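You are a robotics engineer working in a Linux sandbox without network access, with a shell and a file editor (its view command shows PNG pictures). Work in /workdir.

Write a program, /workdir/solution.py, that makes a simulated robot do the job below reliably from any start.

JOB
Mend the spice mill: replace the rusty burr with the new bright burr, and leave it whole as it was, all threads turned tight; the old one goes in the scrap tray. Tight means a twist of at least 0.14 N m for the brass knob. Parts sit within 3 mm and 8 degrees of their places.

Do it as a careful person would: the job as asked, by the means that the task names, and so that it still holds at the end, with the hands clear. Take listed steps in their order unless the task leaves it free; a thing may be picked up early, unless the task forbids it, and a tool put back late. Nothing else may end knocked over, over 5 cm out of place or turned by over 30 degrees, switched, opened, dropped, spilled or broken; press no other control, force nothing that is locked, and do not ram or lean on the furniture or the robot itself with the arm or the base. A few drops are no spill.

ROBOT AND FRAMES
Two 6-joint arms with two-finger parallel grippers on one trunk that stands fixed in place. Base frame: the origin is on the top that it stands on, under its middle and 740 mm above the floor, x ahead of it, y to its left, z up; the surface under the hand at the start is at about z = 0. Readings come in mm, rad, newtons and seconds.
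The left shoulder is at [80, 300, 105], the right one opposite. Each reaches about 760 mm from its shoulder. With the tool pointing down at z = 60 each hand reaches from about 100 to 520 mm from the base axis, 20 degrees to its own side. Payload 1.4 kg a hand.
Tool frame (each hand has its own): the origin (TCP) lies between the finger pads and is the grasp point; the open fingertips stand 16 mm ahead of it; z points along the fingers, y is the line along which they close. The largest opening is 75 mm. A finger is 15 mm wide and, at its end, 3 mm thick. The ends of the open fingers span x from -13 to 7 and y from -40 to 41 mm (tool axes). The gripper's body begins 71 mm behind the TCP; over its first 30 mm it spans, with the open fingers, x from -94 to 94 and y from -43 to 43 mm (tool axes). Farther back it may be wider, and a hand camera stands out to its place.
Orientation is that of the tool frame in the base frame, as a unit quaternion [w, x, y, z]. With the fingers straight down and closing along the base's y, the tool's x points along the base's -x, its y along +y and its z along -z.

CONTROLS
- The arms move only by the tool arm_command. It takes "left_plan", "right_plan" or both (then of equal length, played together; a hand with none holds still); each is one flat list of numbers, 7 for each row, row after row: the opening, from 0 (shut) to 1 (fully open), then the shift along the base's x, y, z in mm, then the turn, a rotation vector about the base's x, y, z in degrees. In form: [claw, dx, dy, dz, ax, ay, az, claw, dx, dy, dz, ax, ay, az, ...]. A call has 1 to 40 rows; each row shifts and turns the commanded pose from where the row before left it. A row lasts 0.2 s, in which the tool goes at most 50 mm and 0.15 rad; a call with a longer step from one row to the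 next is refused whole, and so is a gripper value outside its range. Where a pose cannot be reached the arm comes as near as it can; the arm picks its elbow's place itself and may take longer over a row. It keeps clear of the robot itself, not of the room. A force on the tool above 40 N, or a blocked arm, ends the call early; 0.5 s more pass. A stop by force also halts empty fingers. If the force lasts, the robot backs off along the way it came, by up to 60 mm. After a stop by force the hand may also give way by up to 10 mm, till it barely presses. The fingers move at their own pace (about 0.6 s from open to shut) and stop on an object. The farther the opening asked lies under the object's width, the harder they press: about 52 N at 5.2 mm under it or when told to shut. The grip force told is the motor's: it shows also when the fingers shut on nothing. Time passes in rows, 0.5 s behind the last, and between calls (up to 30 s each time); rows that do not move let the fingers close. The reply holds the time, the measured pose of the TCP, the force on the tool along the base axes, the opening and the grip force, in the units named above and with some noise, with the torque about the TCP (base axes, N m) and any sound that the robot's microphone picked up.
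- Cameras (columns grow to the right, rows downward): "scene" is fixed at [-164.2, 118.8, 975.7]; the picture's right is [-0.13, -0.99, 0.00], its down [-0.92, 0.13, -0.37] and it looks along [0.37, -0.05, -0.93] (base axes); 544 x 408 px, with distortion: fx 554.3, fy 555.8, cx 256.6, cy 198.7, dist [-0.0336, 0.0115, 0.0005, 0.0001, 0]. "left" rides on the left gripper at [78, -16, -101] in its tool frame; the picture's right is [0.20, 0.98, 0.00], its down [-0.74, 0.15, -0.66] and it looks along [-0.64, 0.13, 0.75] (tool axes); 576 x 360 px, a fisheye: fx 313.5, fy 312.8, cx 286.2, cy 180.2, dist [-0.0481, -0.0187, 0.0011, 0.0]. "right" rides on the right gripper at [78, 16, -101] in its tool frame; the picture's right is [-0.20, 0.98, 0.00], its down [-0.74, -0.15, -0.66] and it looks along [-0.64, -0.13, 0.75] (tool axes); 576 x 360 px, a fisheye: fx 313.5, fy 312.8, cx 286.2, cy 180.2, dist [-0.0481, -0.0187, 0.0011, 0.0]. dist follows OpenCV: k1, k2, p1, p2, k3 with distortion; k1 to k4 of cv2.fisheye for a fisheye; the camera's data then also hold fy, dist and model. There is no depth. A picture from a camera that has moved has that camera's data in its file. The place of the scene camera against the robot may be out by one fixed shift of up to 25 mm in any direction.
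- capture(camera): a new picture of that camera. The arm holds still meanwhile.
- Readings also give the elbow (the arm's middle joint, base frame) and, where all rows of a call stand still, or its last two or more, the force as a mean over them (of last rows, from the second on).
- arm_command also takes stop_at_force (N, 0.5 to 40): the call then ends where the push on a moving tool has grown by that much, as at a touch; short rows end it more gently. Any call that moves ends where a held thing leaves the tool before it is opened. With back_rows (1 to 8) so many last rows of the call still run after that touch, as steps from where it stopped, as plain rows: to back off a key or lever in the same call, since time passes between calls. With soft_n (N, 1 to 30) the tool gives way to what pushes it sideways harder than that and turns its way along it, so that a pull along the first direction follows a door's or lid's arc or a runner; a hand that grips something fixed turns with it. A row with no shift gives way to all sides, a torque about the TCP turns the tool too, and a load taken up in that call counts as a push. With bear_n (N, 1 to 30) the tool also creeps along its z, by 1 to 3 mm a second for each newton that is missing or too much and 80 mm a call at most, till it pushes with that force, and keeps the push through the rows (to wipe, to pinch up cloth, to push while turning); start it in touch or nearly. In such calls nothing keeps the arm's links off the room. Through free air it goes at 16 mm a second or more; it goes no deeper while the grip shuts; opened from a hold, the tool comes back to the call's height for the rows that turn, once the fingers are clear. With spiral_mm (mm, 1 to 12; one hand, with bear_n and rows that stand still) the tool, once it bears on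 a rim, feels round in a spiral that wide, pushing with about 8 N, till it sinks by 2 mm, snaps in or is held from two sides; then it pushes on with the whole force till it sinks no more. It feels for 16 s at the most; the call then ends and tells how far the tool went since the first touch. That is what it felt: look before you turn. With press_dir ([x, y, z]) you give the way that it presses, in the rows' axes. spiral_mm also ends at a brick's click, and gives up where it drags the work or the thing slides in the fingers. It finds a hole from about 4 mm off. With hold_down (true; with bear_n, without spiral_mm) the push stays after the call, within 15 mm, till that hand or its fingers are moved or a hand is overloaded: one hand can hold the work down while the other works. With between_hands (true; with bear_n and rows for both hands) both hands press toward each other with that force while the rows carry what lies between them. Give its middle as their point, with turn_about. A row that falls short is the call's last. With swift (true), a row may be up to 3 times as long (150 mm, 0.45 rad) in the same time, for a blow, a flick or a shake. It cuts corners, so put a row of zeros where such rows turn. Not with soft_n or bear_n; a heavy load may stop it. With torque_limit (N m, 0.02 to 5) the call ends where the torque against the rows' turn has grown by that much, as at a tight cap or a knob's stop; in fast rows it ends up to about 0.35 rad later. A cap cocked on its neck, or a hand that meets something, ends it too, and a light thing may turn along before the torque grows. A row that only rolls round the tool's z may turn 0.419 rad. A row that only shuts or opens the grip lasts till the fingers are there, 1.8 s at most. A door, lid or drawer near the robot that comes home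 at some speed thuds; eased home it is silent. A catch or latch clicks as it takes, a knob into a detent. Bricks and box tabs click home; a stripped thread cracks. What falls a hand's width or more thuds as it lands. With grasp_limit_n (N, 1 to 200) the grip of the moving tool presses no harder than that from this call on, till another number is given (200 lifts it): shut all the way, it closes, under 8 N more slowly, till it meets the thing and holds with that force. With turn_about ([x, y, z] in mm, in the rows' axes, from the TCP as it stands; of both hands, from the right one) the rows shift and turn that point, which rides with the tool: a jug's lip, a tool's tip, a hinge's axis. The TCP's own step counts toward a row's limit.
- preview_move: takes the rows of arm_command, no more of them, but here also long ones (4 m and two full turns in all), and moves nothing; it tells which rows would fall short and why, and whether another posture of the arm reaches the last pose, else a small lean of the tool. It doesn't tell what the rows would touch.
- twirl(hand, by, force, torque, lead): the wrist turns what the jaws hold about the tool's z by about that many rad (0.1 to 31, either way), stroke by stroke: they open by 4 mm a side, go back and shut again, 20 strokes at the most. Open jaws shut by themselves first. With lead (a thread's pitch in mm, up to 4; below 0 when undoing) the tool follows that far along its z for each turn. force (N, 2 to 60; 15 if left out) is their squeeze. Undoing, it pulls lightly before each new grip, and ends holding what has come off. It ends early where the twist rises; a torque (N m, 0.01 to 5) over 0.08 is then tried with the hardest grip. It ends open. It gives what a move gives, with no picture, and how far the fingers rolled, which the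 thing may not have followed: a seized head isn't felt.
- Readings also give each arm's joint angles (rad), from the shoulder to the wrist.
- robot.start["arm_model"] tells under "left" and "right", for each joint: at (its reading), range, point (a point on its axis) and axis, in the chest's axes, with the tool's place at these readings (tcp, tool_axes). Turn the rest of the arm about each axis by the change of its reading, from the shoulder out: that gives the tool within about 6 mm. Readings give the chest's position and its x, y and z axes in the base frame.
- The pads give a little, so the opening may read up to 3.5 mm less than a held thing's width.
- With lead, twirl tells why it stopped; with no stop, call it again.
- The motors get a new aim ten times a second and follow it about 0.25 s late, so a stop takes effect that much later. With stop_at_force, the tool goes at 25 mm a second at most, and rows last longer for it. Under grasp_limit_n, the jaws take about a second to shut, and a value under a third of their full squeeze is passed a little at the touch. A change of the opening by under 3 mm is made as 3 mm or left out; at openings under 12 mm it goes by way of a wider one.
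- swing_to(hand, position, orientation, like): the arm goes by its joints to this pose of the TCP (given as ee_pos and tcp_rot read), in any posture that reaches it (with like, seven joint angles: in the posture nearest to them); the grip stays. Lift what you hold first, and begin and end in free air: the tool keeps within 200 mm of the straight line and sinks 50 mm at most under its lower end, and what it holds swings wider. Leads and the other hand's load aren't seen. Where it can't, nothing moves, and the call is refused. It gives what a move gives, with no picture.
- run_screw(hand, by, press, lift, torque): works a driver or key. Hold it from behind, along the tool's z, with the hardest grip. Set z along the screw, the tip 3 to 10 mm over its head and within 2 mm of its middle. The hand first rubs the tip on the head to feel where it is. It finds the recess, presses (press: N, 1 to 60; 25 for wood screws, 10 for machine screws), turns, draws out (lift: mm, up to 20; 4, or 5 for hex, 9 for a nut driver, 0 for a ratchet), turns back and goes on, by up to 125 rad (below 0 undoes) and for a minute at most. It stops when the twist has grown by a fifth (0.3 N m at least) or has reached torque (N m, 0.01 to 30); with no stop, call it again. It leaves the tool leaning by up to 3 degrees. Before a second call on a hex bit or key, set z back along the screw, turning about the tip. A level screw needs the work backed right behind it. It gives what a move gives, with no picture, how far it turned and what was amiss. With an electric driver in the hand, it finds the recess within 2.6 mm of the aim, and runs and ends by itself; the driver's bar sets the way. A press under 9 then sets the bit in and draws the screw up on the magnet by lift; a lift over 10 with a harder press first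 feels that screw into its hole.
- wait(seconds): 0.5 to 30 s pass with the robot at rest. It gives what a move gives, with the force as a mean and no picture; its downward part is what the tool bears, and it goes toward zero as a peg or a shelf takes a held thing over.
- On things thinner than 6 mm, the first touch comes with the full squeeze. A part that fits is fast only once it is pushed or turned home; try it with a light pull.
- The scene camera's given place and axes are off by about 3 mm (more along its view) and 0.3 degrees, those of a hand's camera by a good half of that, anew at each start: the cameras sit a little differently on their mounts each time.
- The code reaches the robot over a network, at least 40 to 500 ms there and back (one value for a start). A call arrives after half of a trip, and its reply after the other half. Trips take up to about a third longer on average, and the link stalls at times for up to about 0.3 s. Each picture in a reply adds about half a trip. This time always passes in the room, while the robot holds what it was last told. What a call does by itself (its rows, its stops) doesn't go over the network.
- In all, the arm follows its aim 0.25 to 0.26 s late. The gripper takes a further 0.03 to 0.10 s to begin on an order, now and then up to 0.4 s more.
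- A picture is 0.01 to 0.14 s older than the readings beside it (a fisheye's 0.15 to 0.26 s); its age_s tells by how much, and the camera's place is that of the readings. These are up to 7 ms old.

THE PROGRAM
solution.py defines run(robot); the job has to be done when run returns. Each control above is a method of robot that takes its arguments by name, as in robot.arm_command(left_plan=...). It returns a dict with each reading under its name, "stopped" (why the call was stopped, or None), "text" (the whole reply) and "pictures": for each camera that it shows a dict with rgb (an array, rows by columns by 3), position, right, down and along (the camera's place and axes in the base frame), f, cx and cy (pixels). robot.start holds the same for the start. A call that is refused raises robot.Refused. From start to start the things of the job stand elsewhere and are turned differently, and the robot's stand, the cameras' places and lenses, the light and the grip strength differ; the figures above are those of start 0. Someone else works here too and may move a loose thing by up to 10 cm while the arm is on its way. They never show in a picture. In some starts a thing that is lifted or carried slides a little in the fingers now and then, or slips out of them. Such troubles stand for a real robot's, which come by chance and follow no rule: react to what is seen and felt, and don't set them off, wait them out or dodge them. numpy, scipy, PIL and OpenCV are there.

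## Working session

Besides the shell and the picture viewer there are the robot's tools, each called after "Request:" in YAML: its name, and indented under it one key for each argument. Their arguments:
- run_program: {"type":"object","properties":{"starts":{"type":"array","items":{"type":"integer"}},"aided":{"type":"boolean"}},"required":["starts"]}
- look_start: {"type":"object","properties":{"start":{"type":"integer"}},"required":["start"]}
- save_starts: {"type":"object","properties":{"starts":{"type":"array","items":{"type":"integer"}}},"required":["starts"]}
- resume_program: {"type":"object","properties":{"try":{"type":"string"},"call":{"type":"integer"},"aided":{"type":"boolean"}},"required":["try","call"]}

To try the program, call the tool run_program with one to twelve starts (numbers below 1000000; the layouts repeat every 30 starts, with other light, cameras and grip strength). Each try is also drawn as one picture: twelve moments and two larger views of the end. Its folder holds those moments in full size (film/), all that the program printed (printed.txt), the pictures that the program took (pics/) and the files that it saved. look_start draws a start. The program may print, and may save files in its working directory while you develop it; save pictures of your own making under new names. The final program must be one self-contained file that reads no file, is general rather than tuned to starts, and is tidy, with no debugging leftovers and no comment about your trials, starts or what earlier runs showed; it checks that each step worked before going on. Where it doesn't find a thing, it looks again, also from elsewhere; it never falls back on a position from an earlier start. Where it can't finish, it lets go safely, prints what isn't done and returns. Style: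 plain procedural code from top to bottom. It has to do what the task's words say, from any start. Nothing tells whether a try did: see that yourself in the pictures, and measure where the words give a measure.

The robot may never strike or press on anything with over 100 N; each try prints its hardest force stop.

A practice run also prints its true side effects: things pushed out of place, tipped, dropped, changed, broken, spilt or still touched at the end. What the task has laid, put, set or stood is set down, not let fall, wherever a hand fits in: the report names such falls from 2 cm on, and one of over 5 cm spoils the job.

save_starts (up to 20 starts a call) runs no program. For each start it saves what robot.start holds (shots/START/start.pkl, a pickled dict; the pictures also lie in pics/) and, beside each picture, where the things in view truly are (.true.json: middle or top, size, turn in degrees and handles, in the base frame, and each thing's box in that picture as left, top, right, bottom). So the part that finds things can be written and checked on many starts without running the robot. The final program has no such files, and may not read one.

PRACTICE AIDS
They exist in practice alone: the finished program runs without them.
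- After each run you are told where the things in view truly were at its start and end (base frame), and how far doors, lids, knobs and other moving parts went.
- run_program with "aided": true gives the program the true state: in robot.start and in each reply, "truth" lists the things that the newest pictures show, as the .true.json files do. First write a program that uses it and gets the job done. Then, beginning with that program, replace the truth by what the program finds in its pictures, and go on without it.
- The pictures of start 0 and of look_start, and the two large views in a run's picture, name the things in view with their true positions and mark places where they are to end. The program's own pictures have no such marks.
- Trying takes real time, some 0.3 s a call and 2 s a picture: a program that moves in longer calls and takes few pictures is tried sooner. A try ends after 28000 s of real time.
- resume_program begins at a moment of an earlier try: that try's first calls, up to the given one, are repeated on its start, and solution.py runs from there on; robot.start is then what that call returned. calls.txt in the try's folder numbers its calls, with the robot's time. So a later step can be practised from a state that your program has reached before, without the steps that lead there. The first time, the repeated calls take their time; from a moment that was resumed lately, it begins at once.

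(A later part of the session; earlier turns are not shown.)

```bash
cd /workdir && cat dev/f_find.py
```

```text
# ---------------------------------------------------------------- looking, and learning where the hands truly are

AREA = ((-40, 560), (-480, 480))
NEAR_SIDE = 330.0
UNSEEN = block(*AREA, (0, 72))


def look(arm):
    picture = arm.robot.capture(camera=arm.side)["pictures"][arm.side]
    axes = Rotation.from_matrix(np.array([picture["right"], picture["down"], picture["along"]]).T).as_matrix()
    arm.q = inverse(arm, frame(axes, picture["position"]) @ inv(CAMERA_MOUNT[arm.side]), arm.q)[0]
    view = new_view(picture, pose(arm) @ arm.mount, placed(gripper(arm.gap), pose(arm)))
    view.arm, view.q, view.tool = arm, arm.q, pose(arm)
    return view


def renew(view):
    """Brings a picture's place up to date with the calibration."""
    tool = pose(view.arm, view.q)
    view.hidden = placed(view.hidden, tool @ inv(view.tool))
    view.tool, view.camera = tool, tool @ view.arm.mount


def wake(arm):
    """Draws the hand back from where it starts and finds, from the outline of its fingers, how its camera sits."""
    base = arm.points[0]
    move(arm, tool_pose((base[0] + 190, base[1], 160), 0, 5), give=20)
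    for turn in (-40, -10, -70):
        move(arm, tool_pose((base[0] + 170, base[1], 175), turn * np.sign(base[1]), 8), give=20)
        view = look(arm)
        bare = SimpleNamespace(**{**vars(view), "hidden": view.hidden[4:]})
        found = fit(bare, [(gripper(arm.gap)[:4], "black")], view.tool, (2.5, 2.5, 2.5, 0.1, 0.1, 0.1), (14, 10, 7, 4, 2, 2))
        if found.support > 0.5:
            arm.mount = inv(found.T) @ view.camera
            break
    arm.open_view = view
    plan_lookouts(arm)


def plan_lookouts(arm):
    """Lists postures to look from, with their cameras' frames."""
    base, arm.lookouts = arm.points[0], []
    for radius in range(140, 400, 50):
        for height, lean in ((105, 0), (150, 0), (200, 15), (250, 30), (315, 45)):
            q = joints_for(arm, tool_pose((base[0] + radius, base[1], height), 0, lean))
            if q is not None:
                arm.lookouts += [np.r_[swing, q[1:5], roll] for swing in np.radians(range(-30, 121, 10))
                                 for roll in np.radians(range(-110, 111, 22))]
    arm.cameras = np.array([pose(arm, q) @ arm.mount for q in arm.lookouts])


def prospects(arm, cameras, points, near, far):
    """How well each camera frame would show each point: clear of the fingers, steeply and from close by."""
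    offsets = points - cameras[:, None, :3, 3]
    seen, length = offsets @ cameras[:, :3, :3], np.linalg.norm(offsets, axis=2)
    clear = cv2.erode(arm.open_view.free.astype(np.uint8), np.ones((25, 25)), borderValue=0)
    uv = project(arm.open_view, seen)
    shown = lookup(clear, uv) * in_picture(arm.open_view, uv) * (seen[..., 2] > 0.5 * length)
    return shown * ramp(length, far, near) * ramp(-offsets[..., 2] / length, 0.3, 1.0)


def look_at(job, points, near, far, arms=None, weights=1.0, unlike=()):
    """Takes the picture that shows most of points, from another side than the views unlike.

    Gives it together with how well it shows each point.
    """
    points, options = np.reshape(points, (-1, 3)), []
    blocking = [] if job.mill is None else [turned((45, 0), (52, RIM), at=job.mill[:2, 3])]
    for arm in arms or [arm for arm in job.arms if arm.load is None]:
        quality = prospects(arm, arm.cameras, points, near, far)
        effort = np.abs(np.array(arm.lookouts) - arm.q).max(1) + 2 * arm.resting
        liking = 1 - 0.04 * effort - 0.3 * min(job.failures, 1) * job.random.random(len(effort))
        for view in unlike:
            liking *= 0.3 + 0.7 * ramp(np.linalg.norm(arm.cameras[:, :3, 3] - view.camera[:3, 3], axis=1), 0, 120)
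        for k in np.argsort(-(quality * weights).sum(1) * liking)[:200]:
            for piece in blocking:
                quality[k] *= entry(piece, arm.cameras[k, :3, 3], points, 3.0) > 0.97
            options.append(((quality[k] * weights).sum() * liking[k], arm, arm.lookouts[k], quality[k]))
    scene, hand = obstacles(job), open_hand(FULL_GAP)
    for score, arm, q, quality in sorted(options, key=lambda option: -option[0]):
        if score > 0 and clearance(scene, apply(pose(arm, q), hand)) > TRAVEL_MARGIN + 6 and route(job, arm, q, 10):
            travel(job, arm, q)
            if arm.opening < FULL_GAP:
                set_opening(arm, FULL_GAP)
            return look(arm), quality
    raise Trouble("there is no place to look from")


def table_grid(z, step):
    x, y = np.meshgrid(np.arange(*AREA[0], step), np.arange(*AREA[1], step))
    return np.dstack([x, y, np.full(x.shape, z)])


def level_map(view, z, step, known=(), reach=480):
    """The level z over the table as a grid: its points, their pixels, and which of them the picture shows."""
    points = table_grid(z, step)
    seen = apply(inv(view.camera), points)
    uv, length = project(view, seen), np.linalg.norm(seen, axis=2)
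    free = lookup((view.free & ~cover(view, known)).astype(np.float32), uv) > 0.99
    return points, uv, free & in_picture(view, uv) & (seen[..., 2] > 0.4 * length) & (length < reach)


def near_to(points, near, radius=36):
    """Which of points lie over or under the surroundings of near; all do where near is None."""
    return near is None or np.linalg.norm(points[..., :2] - near[:2], axis=-1) < radius


def moved(image, dx, dy):
    return np.roll(image, (-round(dy), -round(dx)), (0, 1))


def peak(score):
    return np.unravel_index(np.argmax(score), score.shape)


def calibrate(job):
    """Fits the joints' offsets and the mill's place to all sightings of the mill."""
    def misfit(x):
        mill = shift(x[0], x[1], RIM) @ spin(x[2])
        offsets = {arm.side: np.radians(x[3 + 6 * k:9 + 6 * k]) for k, arm in enumerate(job.arms)}
        return np.concatenate([x[3:] / 1.5] + [weight @ difference(mill, forward(arm, q + offsets[arm.side])[0] @ seen)
                                               for arm, q, seen, weight in job.sightings])

    first = np.r_[job.mill[:2, 3], heading(job.mill[:3, 0]), np.degrees(np.concatenate([arm.offsets for arm in job.arms]))]
    x = least_squares(misfit, first, method="lm").x
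    mill = shift(x[0], x[1], RIM) @ spin(x[2])
    for thing in mounted(job):
        thing.T = mill @ inv(job.mill) @ thing.T
    job.mill = mill
    for k, arm in enumerate(job.arms):
        arm.offsets = np.radians(x[3 + 6 * k:9 + 6 * k])


def sight_mill(job, view, span=16):
    """Fits the mill into a picture and improves the calibration by it; tells whether it was seen well."""
    arm, knob = view.arm, job.things.knob
    marks = [knob] if knob.mounted and abs(knob.T[2, 3] - KNOB_SEAT) < 0.1 else []
    parts = [(MILL, "red")] + [(placed(KNOB[:1], shift(z=KNOB_SEAT - RIM)), "brass") for _ in marks]
    T = slide(view, parts, job.mill, span)[0]
    others = placed(standing_about(job, marks), T @ inv(job.mill))
    if arm.load:
        others += placed(arm.load.shape, view.tool @ arm.load.in_hand)
    found = fit(view, parts, T, (15, 15, 15, 3, 3, 5), (min(span * 0.6, 16), 8, 6, 4, 2, 2), others)
    if found.support < 0.85:
        sight = view.camera[:3, 3] - found.T[:3, 3]
        starts = [displaced(found.T, np.r_[part * sight, 0, 0, 0]) for part in (-0.04, 0.04)]
        found = max([found] + [fit(view, parts, T, (15, 15, 15, 3, 3, 5), (4, 2, 2, 2), others) for T in starts],
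                    key=lambda one: one.support)
    if found.support < 0.6 or found.count < 120:
        return False
    noise = 4 * np.linalg.inv(found.information) + np.diag(np.r_[[0.8] * 3, np.radians([0.3, 0.3, 0.6])] ** 2)
    seen = inv(view.tool) @ found.T
    job.sightings.append((arm, view.q, seen, np.linalg.inv(np.linalg.cholesky(noise))))
    calibrate(job)
    top, arm.trim = (0, 0, KNOB_SEAT - RIM), np.zeros(3)
    arm.trim = apply(job.mill, top) - apply(pose(arm, view.q) @ seen, top)
    renew(view)
    return True


# ---------------------------------------------------------------- finding things

def crank_sweep(job):
    return turned((85, 100), (85, 146), at=job.mill[:2, 3])


def spot_on_shaft(job, thing, views):
    """The frame of a thing that sits on the mill's shaft, in its seat or a little higher; None if views do not show it there."""
    others = placed_things(job, [thing]) + placed(SHAFT, job.mill)
    parts = [(BURR, None)] if thing.seat == BURR_SEAT else thing.parts
    strengths, rises, best = [edge_strength(view, grow=2) for view in views], np.arange(-3, 14)[:, None] * UP, (0, None)
    for yaw in range(0, 360 if thing is job.things.crank else 90, 4):
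        T = on_mill(job, thing.seat, yaw)
        scores = np.mean([likeness(view, strength, parts, T, rises, others + view.hidden)
                          for view, strength in zip(views, strengths)], axis=0)
        best = max(best, (scores.max(), shift(*rises[np.argmax(scores)]) @ T), key=lambda one: one[0])
    score, T = best
    job.score = score
    if score < convincing(parts):
        return None
    fits = [fit(view, parts, T, (2, 2, 2, 3, 3, 15), (2, 2, 2, 2), others) for view in views]
    return T @ spin(np.median([heading((inv(T) @ found.T)[:3, 0]) for found in fits]))


def look_over_mill(job, views, radius):
    """Adds a picture of the top of the mill, from a new side, to views."""
    top = [apply(on_mill(job, z, yaw), (r, 0, 0)) for z, r in ((RIM, 40), (130, radius)) for yaw in range(0, 360, 45)]
    views.append(look_at(job, top, 110 + radius, 310 + radius, [nearest_arm(job)], unlike=views)[0])
    sight_mill(job, views[-1])


def find_on_shaft(job, thing):
    """Looks from several sides whether a thing sits on the shaft, and notes how; gives the pictures."""
    views, is_crank = [], thing is job.things.crank
    job.unknown = [crank_sweep(job)] if thing.T is None or job.things.crank.mounted else []
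    thing.T, thing.mounted, thing.last_seen = None, False, job.mill[:3, 3]
    while thing.T is None and len(views) < 4:
        look_over_mill(job, views, 80 if is_crank else 25)
        if len(views) > 1:
            thing.T = spot_on_shaft(job, thing, views[-2:])
    thing.mounted, job.unknown = thing.T is not None, []
    return views


def evidence(job, view, cue, points, known):
    """What a picture says about something of that colour at each of points: from -3 (no) over 0 (hidden) to 1 (yes)."""
    if cue is None:
        hopper = cover(view, placed([turned((42, -3), (42, -2))], job.mill))
        throat = cover(view, placed([turned((22, -40), (22, -30))] + SHAFT, job.mill))
        says = np.where(hopper & ~throat, 1 - 4 * ramp(view.cues["red"], 0.15, 0.5), 0)
    else:
        says = 4 * ramp(cv2.dilate(view.cues[cue], np.ones((3, 3))), 0.1, 0.5) - 3
    return lookup(says.astype(np.float32), pixels(view, points)[:, None])[:, 0] * visible(view, points, known)


def spot_in_mill(job, thing, views):
    """The frame of a thing that lies anyhow in or on the mill, such that it fills what the views show of it; or None."""
    known, step, size = placed(HOLLOW_MILL + SHAFT, job.mill) + placed_things(job, [thing]), 3.0, np.array([61, 61, 54])
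    corner = job.mill[:3, 3] * (1, 1, 0) - (90, 90, 0)
    cells = corner + step * np.indices(size).reshape(3, -1).T
    taken = np.any([np.max(cells @ piece.planes[:, :3].T + piece.planes[:, 3], axis=1) < -1 for piece in known if not piece.mark], axis=0)
    fields = [np.where(taken, -3, np.mean([evidence(job, view, cue, cells, known) for view in views], axis=0)) for _, cue in thing.parts]
    cores = [np.vstack([0.85 * p + 0.15 * p.mean(0) for p in (scatter([piece]) for piece in shape if not piece.mark)])
             for shape, _ in thing.parts]
    cores = [job.random.permutation(core)[:120 // len(cores)] for core in cores]
    seeds = cells[(fields[-1] > 0.6) & (cells[:, 2] > 30)]

    def suits(turns, places):
        total = 0
        for field, core in zip(fields, cores):
            index = np.round((core @ turns.as_matrix().transpose(0, 2, 1) + (places - corner)[:, None]) / step).astype(int)
            total = total + field[np.ravel_multi_index(np.moveaxis(index, 2, 0), size, mode="clip")].mean(1)
        return total / len(cores)

    found, strengths = [], [edge_strength(view, grow=2) for view in views]
    for _ in range(6 if len(seeds) > 20 else 0):
        turns = Rotation.random(4000, job.random)
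        places = job.random.choice(seeds, 4000) - turns.apply(job.random.choice(cores[-1], 4000))
        for spread in np.geomspace(1, 0.08, 14):
            best = np.argsort(-suits(turns, places))[np.arange(2000) // 20]
            jolts = spread * job.random.normal(size=(2000, 6)) * job.random.random((2000, 1))
            wobble, pivots = Rotation.from_rotvec(0.6 * jolts[:, 3:]), turns[best].apply(cores[-1].mean(0))
            turns, places = wobble * turns[best], places[best] + pivots - wobble.apply(pivots) + 7 * jolts[:, :3]
        best = np.argmax(suits(turns, places))
        T = frame(turns[best].as_matrix(), places[best])
        for view in views * 2:
            T = fit(view, thing.parts, T, (0.7, 0.7, 0.7, 2, 2, 2), (2, 2), known).T
        edges = np.mean([likeness(view, strength, [(thing.shape, None)], T, others=known + view.hidden)[0]
                         for view, strength in zip(views, strengths)])
        found.append((suits(Rotation.from_matrix(T[None, :3, :3]), T[None, :3, 3])[0], edges, T))
    job.scores = [round(one[0], 2) for one in found] + [round(one[1], 2) for one in found]
    fill, edges, T = max(found, key=lambda one: one[0] + 2 * one[1], default=(0, 0, None))
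    job.score = edges
    return T if fill > 0.15 and edges > 0.4 else None


def seated(thing):
    return thing.mounted and thing.T[2, 3] < thing.seat + 3.5


def find_mill(job):
    """The mill is where all pictures agree that something red stands; the leaflet's drawings do not agree."""
    cells = table_grid(50, 40).reshape(-1, 3)
    weights, views, votes = np.exp(-((cells[:, 0] - 200) / 150) ** 2 - (cells[:, 1] / 200) ** 2), [], 0
    job.unknown = [block(*AREA, (0, 140))]
    for count in range(8):
        job.mill = None
        view = look_at(job, cells, 500, 800, [job.arms[count // 2 % 2]], weights, views)[0]
        points, uv, shown = level_map(view, 50, 4, reach=700)
        votes += cv2.blur(shown * (lookup(view.cues["red"], uv) - 0.3), (17, 17))
        views.append(view)
        if count >= 3 and votes.max() > 0.8:
            job.mill = shift(*points[peak(votes)][:2], RIM)
            turns = [job.mill @ spin(yaw) for yaw in range(0, 360, 15)]
            job.mill = max(turns, key=lambda T: sum(slide(view, [(MILL, "red")], T, 30, view.hidden)[1] for view in views))
            if sum(sight_mill(job, view, 36) for view in views) >= 2:
                return views
            job.sightings = []
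    raise Trouble("the mill cannot be found")


def study_mill(job):
    """Looks at the mill from close by with both hands, and notes how its parts sit."""
    things, views = job.things, []
    things.knob.T, things.rusty.T = on_mill(job, KNOB_SEAT), on_mill(job, BURR_SEAT)
    things.knob.mounted = things.rusty.mounted = True
    around = [apply(on_mill(job, z, yaw), (r, 0, 0)) for z, r in ((0, 50), (RIM, 52), (140, 75)) for yaw in range(0, 360, 45)]
    job.unknown = [crank_sweep(job)]
    for arm in sorted(job.arms, key=lambda arm: arm.resting):
        for _ in range(3):
            views.append(look_at(job, around, 260, 520, [arm], unlike=views)[0])
            sight_mill(job, views[-1], 30)
    for view in views:
        view.arm.trim = np.zeros(3)
        renew(view)
    T = spot_on_shaft(job, things.crank, views)
    if T is None:
        raise Trouble("the crank cannot be seen on the mill")
    job.crank_yaw = heading(T[:3, 0])
    things.crank.T, things.crank.mounted, job.unknown = on_mill(job, CRANK_SEAT, job.crank_yaw), True, []
    things.rusty.T = on_mill(job, BURR_SEAT, job.crank_yaw)
    return views


def map_background(job, views):
    """Notes what else stands on the table, such as the leaflet: broad patches that no picture shows as bare table."""
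    points = table_grid(0, 4)
    odd, seen = 0.5 * (points[..., 0] > NEAR_SIDE), 0.5
    for view in views:
        renew(view)
        _, uv, shown = level_map(view, 0, 4, placed(MILL, job.mill) + TRUNK, 650)
        odd, seen = odd + lookup(view.cues["paper"], uv) * shown, seen + shown
    taken = (cv2.blur(odd / seen, (9, 9)) > 0.5) & (points[..., 0] > 200) & ~near_to(points, job.tray[:3, 3], 90)
    taken = cv2.dilate(cv2.morphologyEx(taken.astype(np.uint8), cv2.MORPH_OPEN, np.ones((9, 9))), np.ones((11, 11)))
    count, labels = cv2.connectedComponents(taken)
    patches = [points[labels == label][:, :2] for label in range(1, count)]
    job.background = [leaning([(AREA[0][1], -900), (AREA[0][1], 900)])]
    job.background += [leaning(patch[ConvexHull(patch).vertices]) for patch in patches if np.ptp(patch[:, 1]) > 170]


def match(view, parts, frames, spots, known):
    """How well parts suit the picture in the best of frames, moved to the best of spots; and their frame there."""
    uncovered = ~cover(view, known)
    coarse, fine = edge_strength(view, uncovered, 3), edge_strength(view, uncovered)
    tiles, starts, best = (spots[:, :2] - spots[:, :2].min(0, initial=1000)) // 75 @ (1, 100), [], (0.0, None)
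    for tile in np.unique(tiles):
        middle = spots[tiles == tile].mean(0)
        shifts = spots[tiles == tile] - middle
        for T in frames:
            scores = likeness(view, coarse, parts, shift(*middle) @ T, shifts)
            starts.append((scores.max(), shift(*middle + shifts[np.argmax(scores)]) @ T))
    for _, T in sorted(starts, key=lambda start: -start[0])[:6]:
        T = fit(view, parts, T, (5, 5, 3, 2, 2, 8), (4, 2, 2, 2), known).T
        best = max(best, (likeness(view, fine, parts, T, others=known + view.hidden)[0], T), key=lambda one: one[0])
    return best


def spot_tray(job, view, near=None):
    """The tray's frame, or None. Unlike the leaflet, which is as pale, it has the table all round it."""
    known = placed(MILL, job.mill) + TRUNK + [piece for thing in mounted(job) for piece in placed(thing.shape, thing.T)]
    points, uv, shown = level_map(view, 0, 4, known)
    tin = lookup(view.cues["tin"], uv) * shown
    inner, middle, outer = (cv2.boxFilter(tin, -1, (size, size), normalize=False) for size in (21, 41, 53))
    spots = points[(inner > 110) & (outer - middle < 0.5 * inner) & near_to(points, near, 70)]
    frames = [spin(yaw) for yaw in range(0, 180, 6)]
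    score, T = match(view, [(TRAY[:1], "tin"), (TRAY[1:], None)], frames, spots, known)
    job.score = score
    return shift(*T[:2, 3]) @ spin(heading(T[:3, 0])) if score > 0.5 else None


def square_yaw(view, T, others=()):
    """Fits a burr's top into a picture, however its square is turned."""
    tries = [fit(view, [(BURR, None)], T @ spin(yaw), (3, 3, 2, 0.5, 0.5, 12), (4, 2, 2), others) for yaw in range(0, 90, 15)]
    return max(tries, key=lambda found: found.support)


def floor_at(job, points):
    if job.tray is None:
        return 0.0
    return TRAY_FLOOR * np.all(np.abs(apply(inv(job.tray), points)[..., :2]) < (60, 45), axis=-1)


def spot_bore(job, view, near=None):
    """The frame of the bright burr where it stands upright, from the dark bore in its light top; or None."""
    points, uv, shown = level_map(view, 71.5, 1, TRUNK, 420)
    light = lookup(view.light, uv)
    rim = np.min([moved(light, 6.2 * np.cos(a), 6.2 * np.sin(a)) for a in np.arange(12) * np.pi / 6], axis=0)
    tint = cv2.blur(lookup(np.maximum(view.red, np.abs(view.yellow)), uv), (13, 13))
    score = (np.minimum(rim, 0.3) - cv2.blur(light, (5, 5))) * (tint < 0.2) * (rim > -0.45) * shown * near_to(points, near)
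    if score.max() < 0.5:
        return None
    found = square_yaw(view, shift(*points[peak(score)][:2]), placed(MILL, job.mill))
    return found.T if found.support > 0.4 else None


def spot_lying(job, view, thing, near=None):
    """The frame of a thing in whichever attitude of rest suits the picture best, the noted one in doubt; or None."""
    known = placed(MILL + SHAFT, job.mill) + TRUNK + placed_things(job, [thing])
    points, uv, shown = level_map(view, 12, 3, known, 380)
    cue = thing.parts[0][1]
    if cue:
        shown &= cv2.dilate(cv2.blur(lookup(view.cues[cue], uv) * shown, (3, 3)), np.ones((17, 17))) > 0.5
    spots = points[shown & near_to(points, near)]
    spots[:, 2] = floor_at(job, spots)
    best, lying = convincing(thing.parts), None
    job.score = 0; job.scores = []
    for rest in thing.rests:
        frames = [resting(thing, spin(yaw) @ rest, np.zeros(3)) for yaw in range(0, 360, 12)]
        score, T = match(view, thing.parts, frames, spots, known)
        job.score = max(job.score, score); job.scores.append(round(score, 2))
        if score > convincing(thing.parts) and thing.T is not None and (rest[2, :3] @ thing.T[2, :3] > 0.9):
            score += 0.1
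        if score > best:
            best, lying = score, T
    return lying


def alike(points, A, B):
    """Whether a shape takes up about the same room at A as at B."""
    a, b = apply(A, points), apply(B, points)
    offset = b.mean(0) - a.mean(0)
    return np.linalg.norm(offset) < 30 and KDTree(a + offset).query(b)[0].max() < 16


def search(job, name, spot, points, around, views=()):
    """Looks over the table, from around on, till spot finds a frame for points that a second, closer look bears out."""
    cells = table_grid(30, 30).reshape(-1, 3)
    weights = 1 / (1 + (np.linalg.norm(cells[:, :2] - around[:2], axis=1) / 110) ** 4)
    size, views, tried = np.ptp(points, axis=0).max() / 2 + 5, list(views), []
    for _ in range(20 + len(views)):
        if views:
            view = views.pop()
            renew(view)
        else:
            view, quality = look_at(job, cells, 300, 450, weights=weights, unlike=tried[-2:])
            weights = weights * (1 - 0.85 * np.minimum(1.5 * quality, 1))
            tried.append(view)
        first, seen_from = spot(view, None), [view]
        while first is not None and len(seen_from) < 4:
            there = apply(first, points).mean(0) * (1, 1, 0)
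            patch = there + [(x, y, z) for x in (-size, 0, size) for y in (-size, 0, size) for z in (10, 45)]
            seen_from.append(look_at(job, patch, 170 + size, 500, unlike=seen_from)[0])
            second = spot(seen_from[-1], there)
            if second is not None and alike(points, first, second):
                return second
            first = second
    raise Trouble(f"the {name} cannot be found")


def find_tray(job, views=()):
    around = (job.mill if job.tray is None else job.tray)[:3, 3]
    job.tray = search(job, "scrap tray", lambda view, near: spot_tray(job, view, near), scatter(TRAY), around, views)


def find(job, thing, views=()):
    """Looks for a loose thing, first on the mill if it was lost there, and notes where it is."""
    def spot(view, near):
        if near is not None and near_to(near, job.mill[:3, 3], 130):
            sight_mill(job, view)
        standing = spot_bore(job, view, near) if thing is job.things.bright else None
        return spot_lying(job, view, thing, near) if standing is None and thing.last_seen is not None else standing

    around = job.mill[:3, 3] if thing.last_seen is None else thing.last_seen
    if thing.last_seen is not None:
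        thing.last_seen = job.mill[:3, 3]
        if near_to(around, job.mill[:3, 3], 85):
            views = find_on_shaft(job, thing)
            thing.T = thing.T if thing.mounted else spot_in_mill(job, thing, views)
            if thing.mounted or in_mill(thing):
                return
    thing.T = None
    T = search(job, thing.name, spot, thing.points, around, views)
    thing.T = settled(thing, T, floor_at(job, apply(T, thing.middle)))
```

```bash
cd /workdir && cat dev/g_hand.py; cat dev/harness.py
```

```text
# ---------------------------------------------------------------- taking things and setting them down

def lose(thing):
    thing.T, thing.last_seen, thing.mounted = None, apply(thing.T, thing.middle), False


def upright(thing):
    return tilt(thing.T) < 15


def relocate(job, thing, view):
    """Corrects a loose thing's frame by a close picture; tells whether the thing is about where it was noted."""
    near = apply(thing.T, thing.middle)
    T = spot_bore(job, view, near) if thing is job.things.bright and upright(thing) else spot_lying(job, view, thing, near)
    if T is None:
        lose(thing)
    else:
        thing.T = settled(thing, T, apply(T, thing.points)[:, 2].min())
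    return T is not None


def in_hand_look(arm, view):
    """Measures how the load sits in the fingers, where it may have slid or swung; tells whether it was seen well."""
    thing = arm.load
    jaws = jaw_frame(thing.in_hand, thing.grip)
    view = SimpleNamespace(**{**vars(view), "camera": inv(jaws) @ arm.mount, "hidden": placed(gripper(arm.gap), inv(jaws))})
    first, pads = inv(jaws) @ gripped(thing.in_hand, thing.grip), apply(inv(jaws), (0, 0, 8))
    slides = np.array([(x, 0, z) for x in np.arange(-7, 7.1, 1) for z in np.arange(-14, 7.1, 1)])
    strength, starts = edge_strength(view), []
    for swing in range(-30, 31, 3):
        T = shift(*pads) @ frame(rot([0, np.radians(swing), 0])) @ shift(*-pads) @ first
        scores = likeness(view, strength, [(thing.shape, None)], T, slides, view.hidden)
        scores -= 0.002 * (np.linalg.norm(slides, axis=1) + abs(swing) / 2)
        starts.append((scores.max(), shift(*slides[np.argmax(scores)]) @ T))
    starts = [first] + [T for _, T in sorted(starts, key=lambda start: -start[0])[:3]]
    found = max((fit(view, thing.parts, T, (3, 0.4, 3, 0.5, 4, 8), (2, 2, 2, 2)) for T in starts), key=lambda one: one.support)
    if found.support > 0.5:
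        thing.in_hand = jaws @ found.T
    return found


def foot(arm):
    """The frame of the thing in the hand."""
    return pose(arm) @ arm.load.in_hand


def holder(job, thing):
    return next((arm for arm in job.arms if arm.load is thing), None)


def close_on(arm, thing, width, force=200):
    set_opening(arm, 0, grasp_limit_n=force)
    if abs(arm.gap - width) > min(6, 0.7 * width):
        set_opening(arm, width + 20)
        lose(thing)
        raise Trouble(f"the fingers did not close on the {thing.name}")


def take_hold(arm, thing, grip):
    thing.in_hand, thing.grip, thing.width, arm.load = gripped(inv(pose(arm)) @ thing.T, grip), grip, arm.gap, thing


def confirm(job, thing, view):
    """Brings a thing's place against the hand up to date by a close picture; tells whether it still lies as noted."""
    noted = thing.T
    if near_to(noted[:3, 3], job.mill[:3, 3], 130):
        sight_mill(job, view)
    if thing.mounted or in_mill(thing) or np.mean(visible(view, apply(noted, thing.points), placed(MILL, job.mill))) < 0.3:
        return True
    return relocate(job, thing, view) and abs(tilt(thing.T) - tilt(noted)) < 20


def take(job, thing, planned):
    """Goes to a thing, looks at it once more and grips it; tells whether it still lay as noted."""
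    def change(grasp):
        return np.linalg.norm(difference(planned.G, grasp.G) * (1, 1, 1, 50, 50, 50))

    arm = planned.arm
    set_opening(arm, opening_for(thing, planned.grip))
    go(job, arm, backed(planned.G), give=13)
    if not confirm(job, thing, look(arm)):
        return False
    grasp = min(grasps(thing, [planned.grip], [planned.lean]), key=change, default=None)
    if grasp is None or change(grasp) > 15:
        return False
    move(arm, grasp.G @ shift(z=-24), within=1.2)
    push(arm, [(grasp.G, 0 * UP, 6)])
    relax(arm)
    close_on(arm, thing, grasp.grip.width)
    take_hold(arm, thing, grasp.grip)
    return True


def lift(arm, rise, outward=np.zeros(3)):
    """Draws the load up."""
    start = pose(arm)
    for pull in (0.5, 4, 8):
        push(arm, [(shift(*rise * (UP + outward)) @ start, pull * UP, int(rise / 7) + 2)])
        if pose(arm)[2, 3] > start[2, 3] + rise - 7:
            arm.load.mounted = False
            return
    raise Trouble(f"the {arm.load.name} does not come up")


def lower(arm, T):
    """Lowers the load to T, or a little farther, till it rests; gives its height above T."""
    for depth in (1, 6, 11):
        goal = shift(z=-depth) @ T @ inv(arm.load.in_hand)
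        push(arm, [(goal, 0 * UP, int(max(pose(arm)[2, 3] - goal[2, 3], 0) / 6) + 3), (goal, -3 * UP, 2)])
        if bearing(arm) > 2.5:
            break
    relax(arm)
    return foot(arm)[2, 3] - T[2, 3]


def let_go(arm):
    thing = arm.load
    thing.T, arm.load = foot(arm), None
    set_opening(arm, thing.width + 20)
    move(arm, backed(pose(arm)), stride=12, give=30)


def set_down(job, arm, T):
    """Puts the load down at T and looks whether it has stayed there."""
    thing, planned = arm.load, T @ inv(arm.load.in_hand)
    go(job, arm, shift(z=28) @ planned, give=12)
    in_hand_look(arm, look(arm))
    if not above_table(T @ inv(thing.in_hand)):
        T = resting(thing, planned @ thing.in_hand, np.r_[apply(T, thing.middle)[:2], floor_at(job, T[:3, 3])])
    move(arm, shift(z=14) @ T @ inv(thing.in_hand), within=2, give=15)
    if lower(arm, T) > 10:
        lift(arm, 30)
        raise Trouble(f"something is in the way of the {thing.name}")
    let_go(arm)
    thing.T = settled(thing, thing.T, floor_at(job, apply(T, thing.middle)))
    relocate(job, thing, look(arm))


def place_for(job, arm, thing, in_hand, spots, tilts, liked=lambda T: True):
    """A frame on one of spots in which level jaws can put the thing down with about the first of tilts that can be had."""
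    attitudes = [frame((tool_pose((0, 0, 0), 0, lean) @ in_hand)[:3, :3]) for lean in range(-56, 61, 2)]
    attitudes = [T for T in attitudes if abs(apply(T, thing.middle * (1, 1, 0))[2]) < 15]
    for wanted in tilts:
        for attitude in sorted(attitudes, key=lambda T: abs(tilt(T) - wanted))[::2]:
            if abs(tilt(attitude) - wanted) < 17:
                options = places(job, arm, thing, in_hand, spots, attitude)
                first = next(options, None)
                if first is not None:
                    return first if liked(first) else next(filter(liked, islice(options, 0, 160, 4)), first)
    return None


def righting_grasp(job, thing):
    """A grasp by which a fallen thing can be turned a quarter turn toward upright, or None."""
    def rights(arm, in_hand):
        return place_for(job, arm, thing, in_hand, free_spots(job, arm, thing), [90 * (tilt(thing.T) > 130)]) is not None

    return choose_grasp(job, thing, thing.grips, (44, 38, 32, -34, -28), rights)


def park(job, arm):
    """Puts the load down on the table: upright, or else such that it can be righted next."""
    def handy(T):
        thing.T = settled(thing, T, 0)
        return upright(thing) or righting_grasp(job, thing) is not None

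    thing, held = arm.load, foot(arm)
    spots = free_spots(job, arm, thing)
    T = place_for(job, arm, thing, thing.in_hand, spots, map(tilt, thing.rests), handy)
    thing.T = held
    for lean in (0, 20, -20, 40):
        if T is None:
            T = next(places(job, arm, thing, thing.in_hand, spots, tool_pose((0, 0, 0), 0, lean) @ thing.in_hand), None)
    if T is None:
        raise Trouble(f"there is no free place for the {thing.name}")
    set_down(job, arm, T)


def shove(job, thing):
    """Pushes a thing out of a narrow place with the fingertips."""
    planned, noted = choose_shove(job, thing), apply(thing.T, thing.middle)
    if planned is None:
        raise Trouble(f"no hand can get at the {thing.name} where it lies")
    arm = planned.arm
    set_opening(arm, 50)
    go(job, arm, backed(planned.first), give=13)
    if confirm(job, thing, look(arm)) and np.linalg.norm(apply(thing.T, thing.middle) - noted) < 20:
        correction = shift(*apply(thing.T, thing.middle) - noted)
        set_opening(arm, 0, grasp_limit_n=10)
        move(arm, correction @ planned.first @ shift(z=-24), within=2)
        lose(thing)
        thing.last_seen = thing.last_seen + planned.way
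        push(arm, [(correction @ planned.first, 0 * UP, 6), (correction @ planned.last, 0 * UP, 16)])
        relax(arm)
        move(arm, backed(pose(arm)), stride=12, give=30)


def rearrange(job, thing):
    """Turns a fallen thing toward upright; where no hand can do that, moves it to a better place."""
    leans, crank = (0, 15, -15, 30, -30, 44), job.things.crank
    grasp = None if upright(thing) or in_mill(thing) else righting_grasp(job, thing)
    for grips in (thing.grips, thing.spare_grips):
        grasp = grasp or choose_grasp(job, thing, grips, leans, lambda *_: True)
    if grasp is None and crank.mounted and near_to(thing.T[:3, 3], job.mill[:3, 3], 130):
        take_off_crank(job)
    elif grasp is None:
        shove(job, thing)
    elif take(job, thing, grasp):
        threaded = near_to(thing.T[:3, 3], job.mill[:3, 3], 10) and tilt(thing.T) < 60
        outward = unit((apply(thing.T, thing.middle) - job.mill[:3, 3]) * (1, 1, 0))
        lift(grasp.arm, 40 if in_mill(thing) else 25, 0.45 * outward * (in_mill(thing) and not threaded))
        park(job, grasp.arm)


def fetch(job, thing, leans, serves, arms=None, lying=False):
    """Takes a thing such that serves(arm, in_hand) holds, after righting it unless it may be lying; gives the arm."""
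    for _ in range(12):
        if thing.T is None:
            find(job, thing)
        grasp = choose_grasp(job, thing, thing.grips, leans, serves, arms) if (lying or upright(thing)) and not in_mill(thing) else None
        if grasp is None:
            rearrange(job, thing)
        elif take(job, thing, grasp):
            return grasp.arm
        else:
            job.failures += 1
    raise Trouble(f"the {thing.name} cannot be taken up")


# ---- development harness
import pickle, time, traceback
np.set_printoptions(suppress=True, linewidth=200, precision=2)
LOG=[]; DBG=open('dbg.txt','w'); VIEWS=[]; STATE={}; TAP=None; JOB=None
def dbg(*a): print(*a,file=DBG); DBG.flush()
class Tap:
    def __init__(s,robot): s._r=robot; s.start=robot.start; s.Refused=robot.Refused; s.n=0; s.truth={}; s.t=0; s._t(robot.start)
    def _t(s,r):
        s.t=r.get('time_s',s.t)
        for t in r.get('truth') or []:
            if 'centre' in t: s.truth[t['name']]=t
    def __getattr__(s,name):
        f=getattr(s._r,name)
        def g(**kw):
            r=f(**kw); s.n+=1; s._t(r); LOG.append((name,kw,{k:v for k,v in r.items() if k!='pictures'}))
            if r.get('stopped'): dbg(f'   #{s.n} STOP',r['stopped'][:110])
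            return r
        return g
def ang(T):
    a=Rotation.from_matrix(T[:3,:3]@np.diag([-1.,1,-1])).as_euler('ZYX',degrees=True); return np.round([a[0],-a[1],a[2]],1)
def fmt(x):
    if isinstance(x,np.ndarray) and x.shape==(4,4): return f"<{x[0,3]:.1f} {x[1,3]:.1f} {x[2,3]:.1f} y{heading(x[:3,0]):.1f} t{tilt(x):.1f}>"
    if isinstance(x,SimpleNamespace):
        if hasattr(x,'support'): return f"fit{fmt(x.T)} s{x.support:.2f} n{x.count}"
        if hasattr(x,'lens'): return f"view{getattr(x,'n','')}"
        if hasattr(x,'cost'): return f"{x.arm.side} c{x.cost:.1f} {x.G[:3,3].round().astype(int)} {ang(x.G)[:2]}"
        return getattr(x,'name',None) or getattr(x,'side','')
    if isinstance(x,(float,np.floating)): return f"{x:.2f}"
    if isinstance(x,(tuple,list)): return '('+' '.join(fmt(i) for i in x[:4])+')'
    if isinstance(x,np.ndarray): return str(x) if x.size<7 else ''
    return getattr(x,'__name__',str(x))
def truth(name):
    t=[v for k,v in TAP.truth.items() if name.split()[0] in k and name.split()[-1] in k]
    return f"TRUE {t[0]['centre']} y{t[0]['yaw']} t{t[0]['tilt']}" if t else ''
DEPTH=[0]
def traced(name,enter=False):
    f=globals().get(name)
    if f is None: return
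    def g(*a,**k):
        head=f"{name}({' '.join(fmt(x) for x in a if fmt(x))[:70]})"
        if enter: dbg(' '*DEPTH[0]+f"#{TAP.n} t{TAP.t:.0f} > {head}")
        DEPTH[0]+=1
        try: r=f(*a,**k)
        except Trouble as e: dbg(' '*DEPTH[0]+f"#{TAP.n} {name} TROUBLE {e}"); raise
        finally: DEPTH[0]-=1
        th=[x for x in a if isinstance(x,SimpleNamespace) and hasattr(x,'grips')]
        if (not enter or r is not None) and not (name=='sight_mill' and r) and not (name in('spot_tray','spot_bore') and r is None): dbg(' '*DEPTH[0]+f"#{TAP.n} {head if not enter else '< '+name} = {fmt(r)}",truth(th[0].name) if th else '')
        if name in('spot_lying','spot_on_shaft','spot_in_mill') or name=='spot_tray' and r is not None: DBG.seek(DBG.tell()-1); dbg(f' score {JOB.score:.2f}',np.array(JOB.scores) if name in('spot_lying','spot_in_mill') else '')
        if name in('seat_burr','thread_burr'): dbg('   foot',fmt(foot(a[-2] if name=='thread_burr' else a[0])),truth('bright'))
        return r
    g.__name__=name; globals()[name]=g
_look=look
def look(arm):
    v=_look(arm); v.n=len(VIEWS)
    VIEWS.append(dict(tag=f'#{TAP.n}',side=arm.side,pic=v.lens,tool=v.tool,q=v.q,mount=arm.mount,gap=arm.gap,truth=dict(TAP.truth),state=snapshot())); return v
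def snapshot():
    if JOB is None: return None
    return dict(arms=[{k:(v.name if k=='load' and v else v) for k,v in vars(a).items() if k not in('robot','reply','open_view','lookouts','cameras')} for a in JOB.arms],
        things={n:{k:v for k,v in vars(t).items() if k in('T','mounted','last_seen','in_hand','width','grip')} for n,t in vars(JOB.things).items()},
        job={k:v for k,v in vars(JOB).items() if k not in('robot','arms','things','sightings','random')},sightings=[(s[0].side,*s[1:]) for s in JOB.sightings])
def restore(robot,run,call=None,view=None):
    V=pickle.load(open(f'/workdir/runs/{run}/views.pkl','rb')); st=V[view]['state'] if call is None else pickle.load(open(f'/workdir/runs/{run}/state.pkl','rb'))[call]
    start=pickle.load(open(f'/workdir/runs/{run}/log.pkl','rb'))[0]
    job=new_job(SimpleNamespace(start=start)); vars(job).update(st['job']); job.random=np.random.default_rng(0)
    for n,t in st['things'].items():
        th=getattr(job.things,n); vars(th).update(t); th.grip=th.grip if hasattr(th.grip,'T') else th.grips[0]
    job.robot=robot
    for a,d in zip(job.arms,st['arms']):
        vars(a).update(d); a.robot=robot; a.load=next((t for t in vars(job.things).values() if t.name==d['load']),None)
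        w=[v for v in V if v['side']==a.side][0]; a.open_view=new_view(w['pic'],w['tool']@w['mount'],placed(gripper(w['gap']),w['tool']))
        if call is not None: plan_lookouts(a); take_reading(a,robot.start)
    job.sightings=[(job.arms[s[0]=='right'],*s[1:]) for s in st['sightings']]
    return job
def checkpoint(tag): STATE[TAP.n]=snapshot(); dbg(f'== {tag} at call {TAP.n}')
_new_job=new_job
def new_job(robot):
    global JOB; JOB=_new_job(robot); return JOB
for _n in 'find_tray find take set_down start_thread tighten rearrange shove put_in_order turn_crank thread_burr seat_burr'.split(): traced(_n,True)
for _n in 'sight_mill spot_tray spot_bore spot_lying spot_on_shaft spot_in_mill choose_grasp relocate in_hand_look lower'.split(): traced(_n)
_print=print
def print(*a,**k):
    _print(*a,**k)
    if not k and TAP: dbg('!!',*a)
_attempt=globals().get('attempt')
def attempt(job,step,*a): checkpoint(step.__name__); return _attempt(job,step,*a)
_run=globals().get('run')
def run(robot):
    global TAP; TAP=Tap(robot)
    try: (globals().get('main') or _run)(TAP)
    except Exception: dbg(traceback.format_exc()); print(traceback.format_exc()[-200:])
    finally:
        dbg('END',TAP.n,TAP.t,'cpu',time.process_time())
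        pickle.dump((robot.start,LOG),open('log.pkl','wb')); pickle.dump(VIEWS,open('views.pkl','wb')); pickle.dump(STATE,open('state.pkl','wb'))
def overlay(view,items,sc=1.5):
    im=cv2.resize((255*(view.rgb[:,:,::-1]/255)**.7).astype(np.uint8),None,fx=sc,fy=sc,interpolation=cv2.INTER_CUBIC)
    for shape,T in items:
        for p in outline(view,shape,T,view.hidden,3).uv: cv2.circle(im,tuple(((p+.5)*sc).astype(int)),1,(0,255,0),-1)
    return im
```

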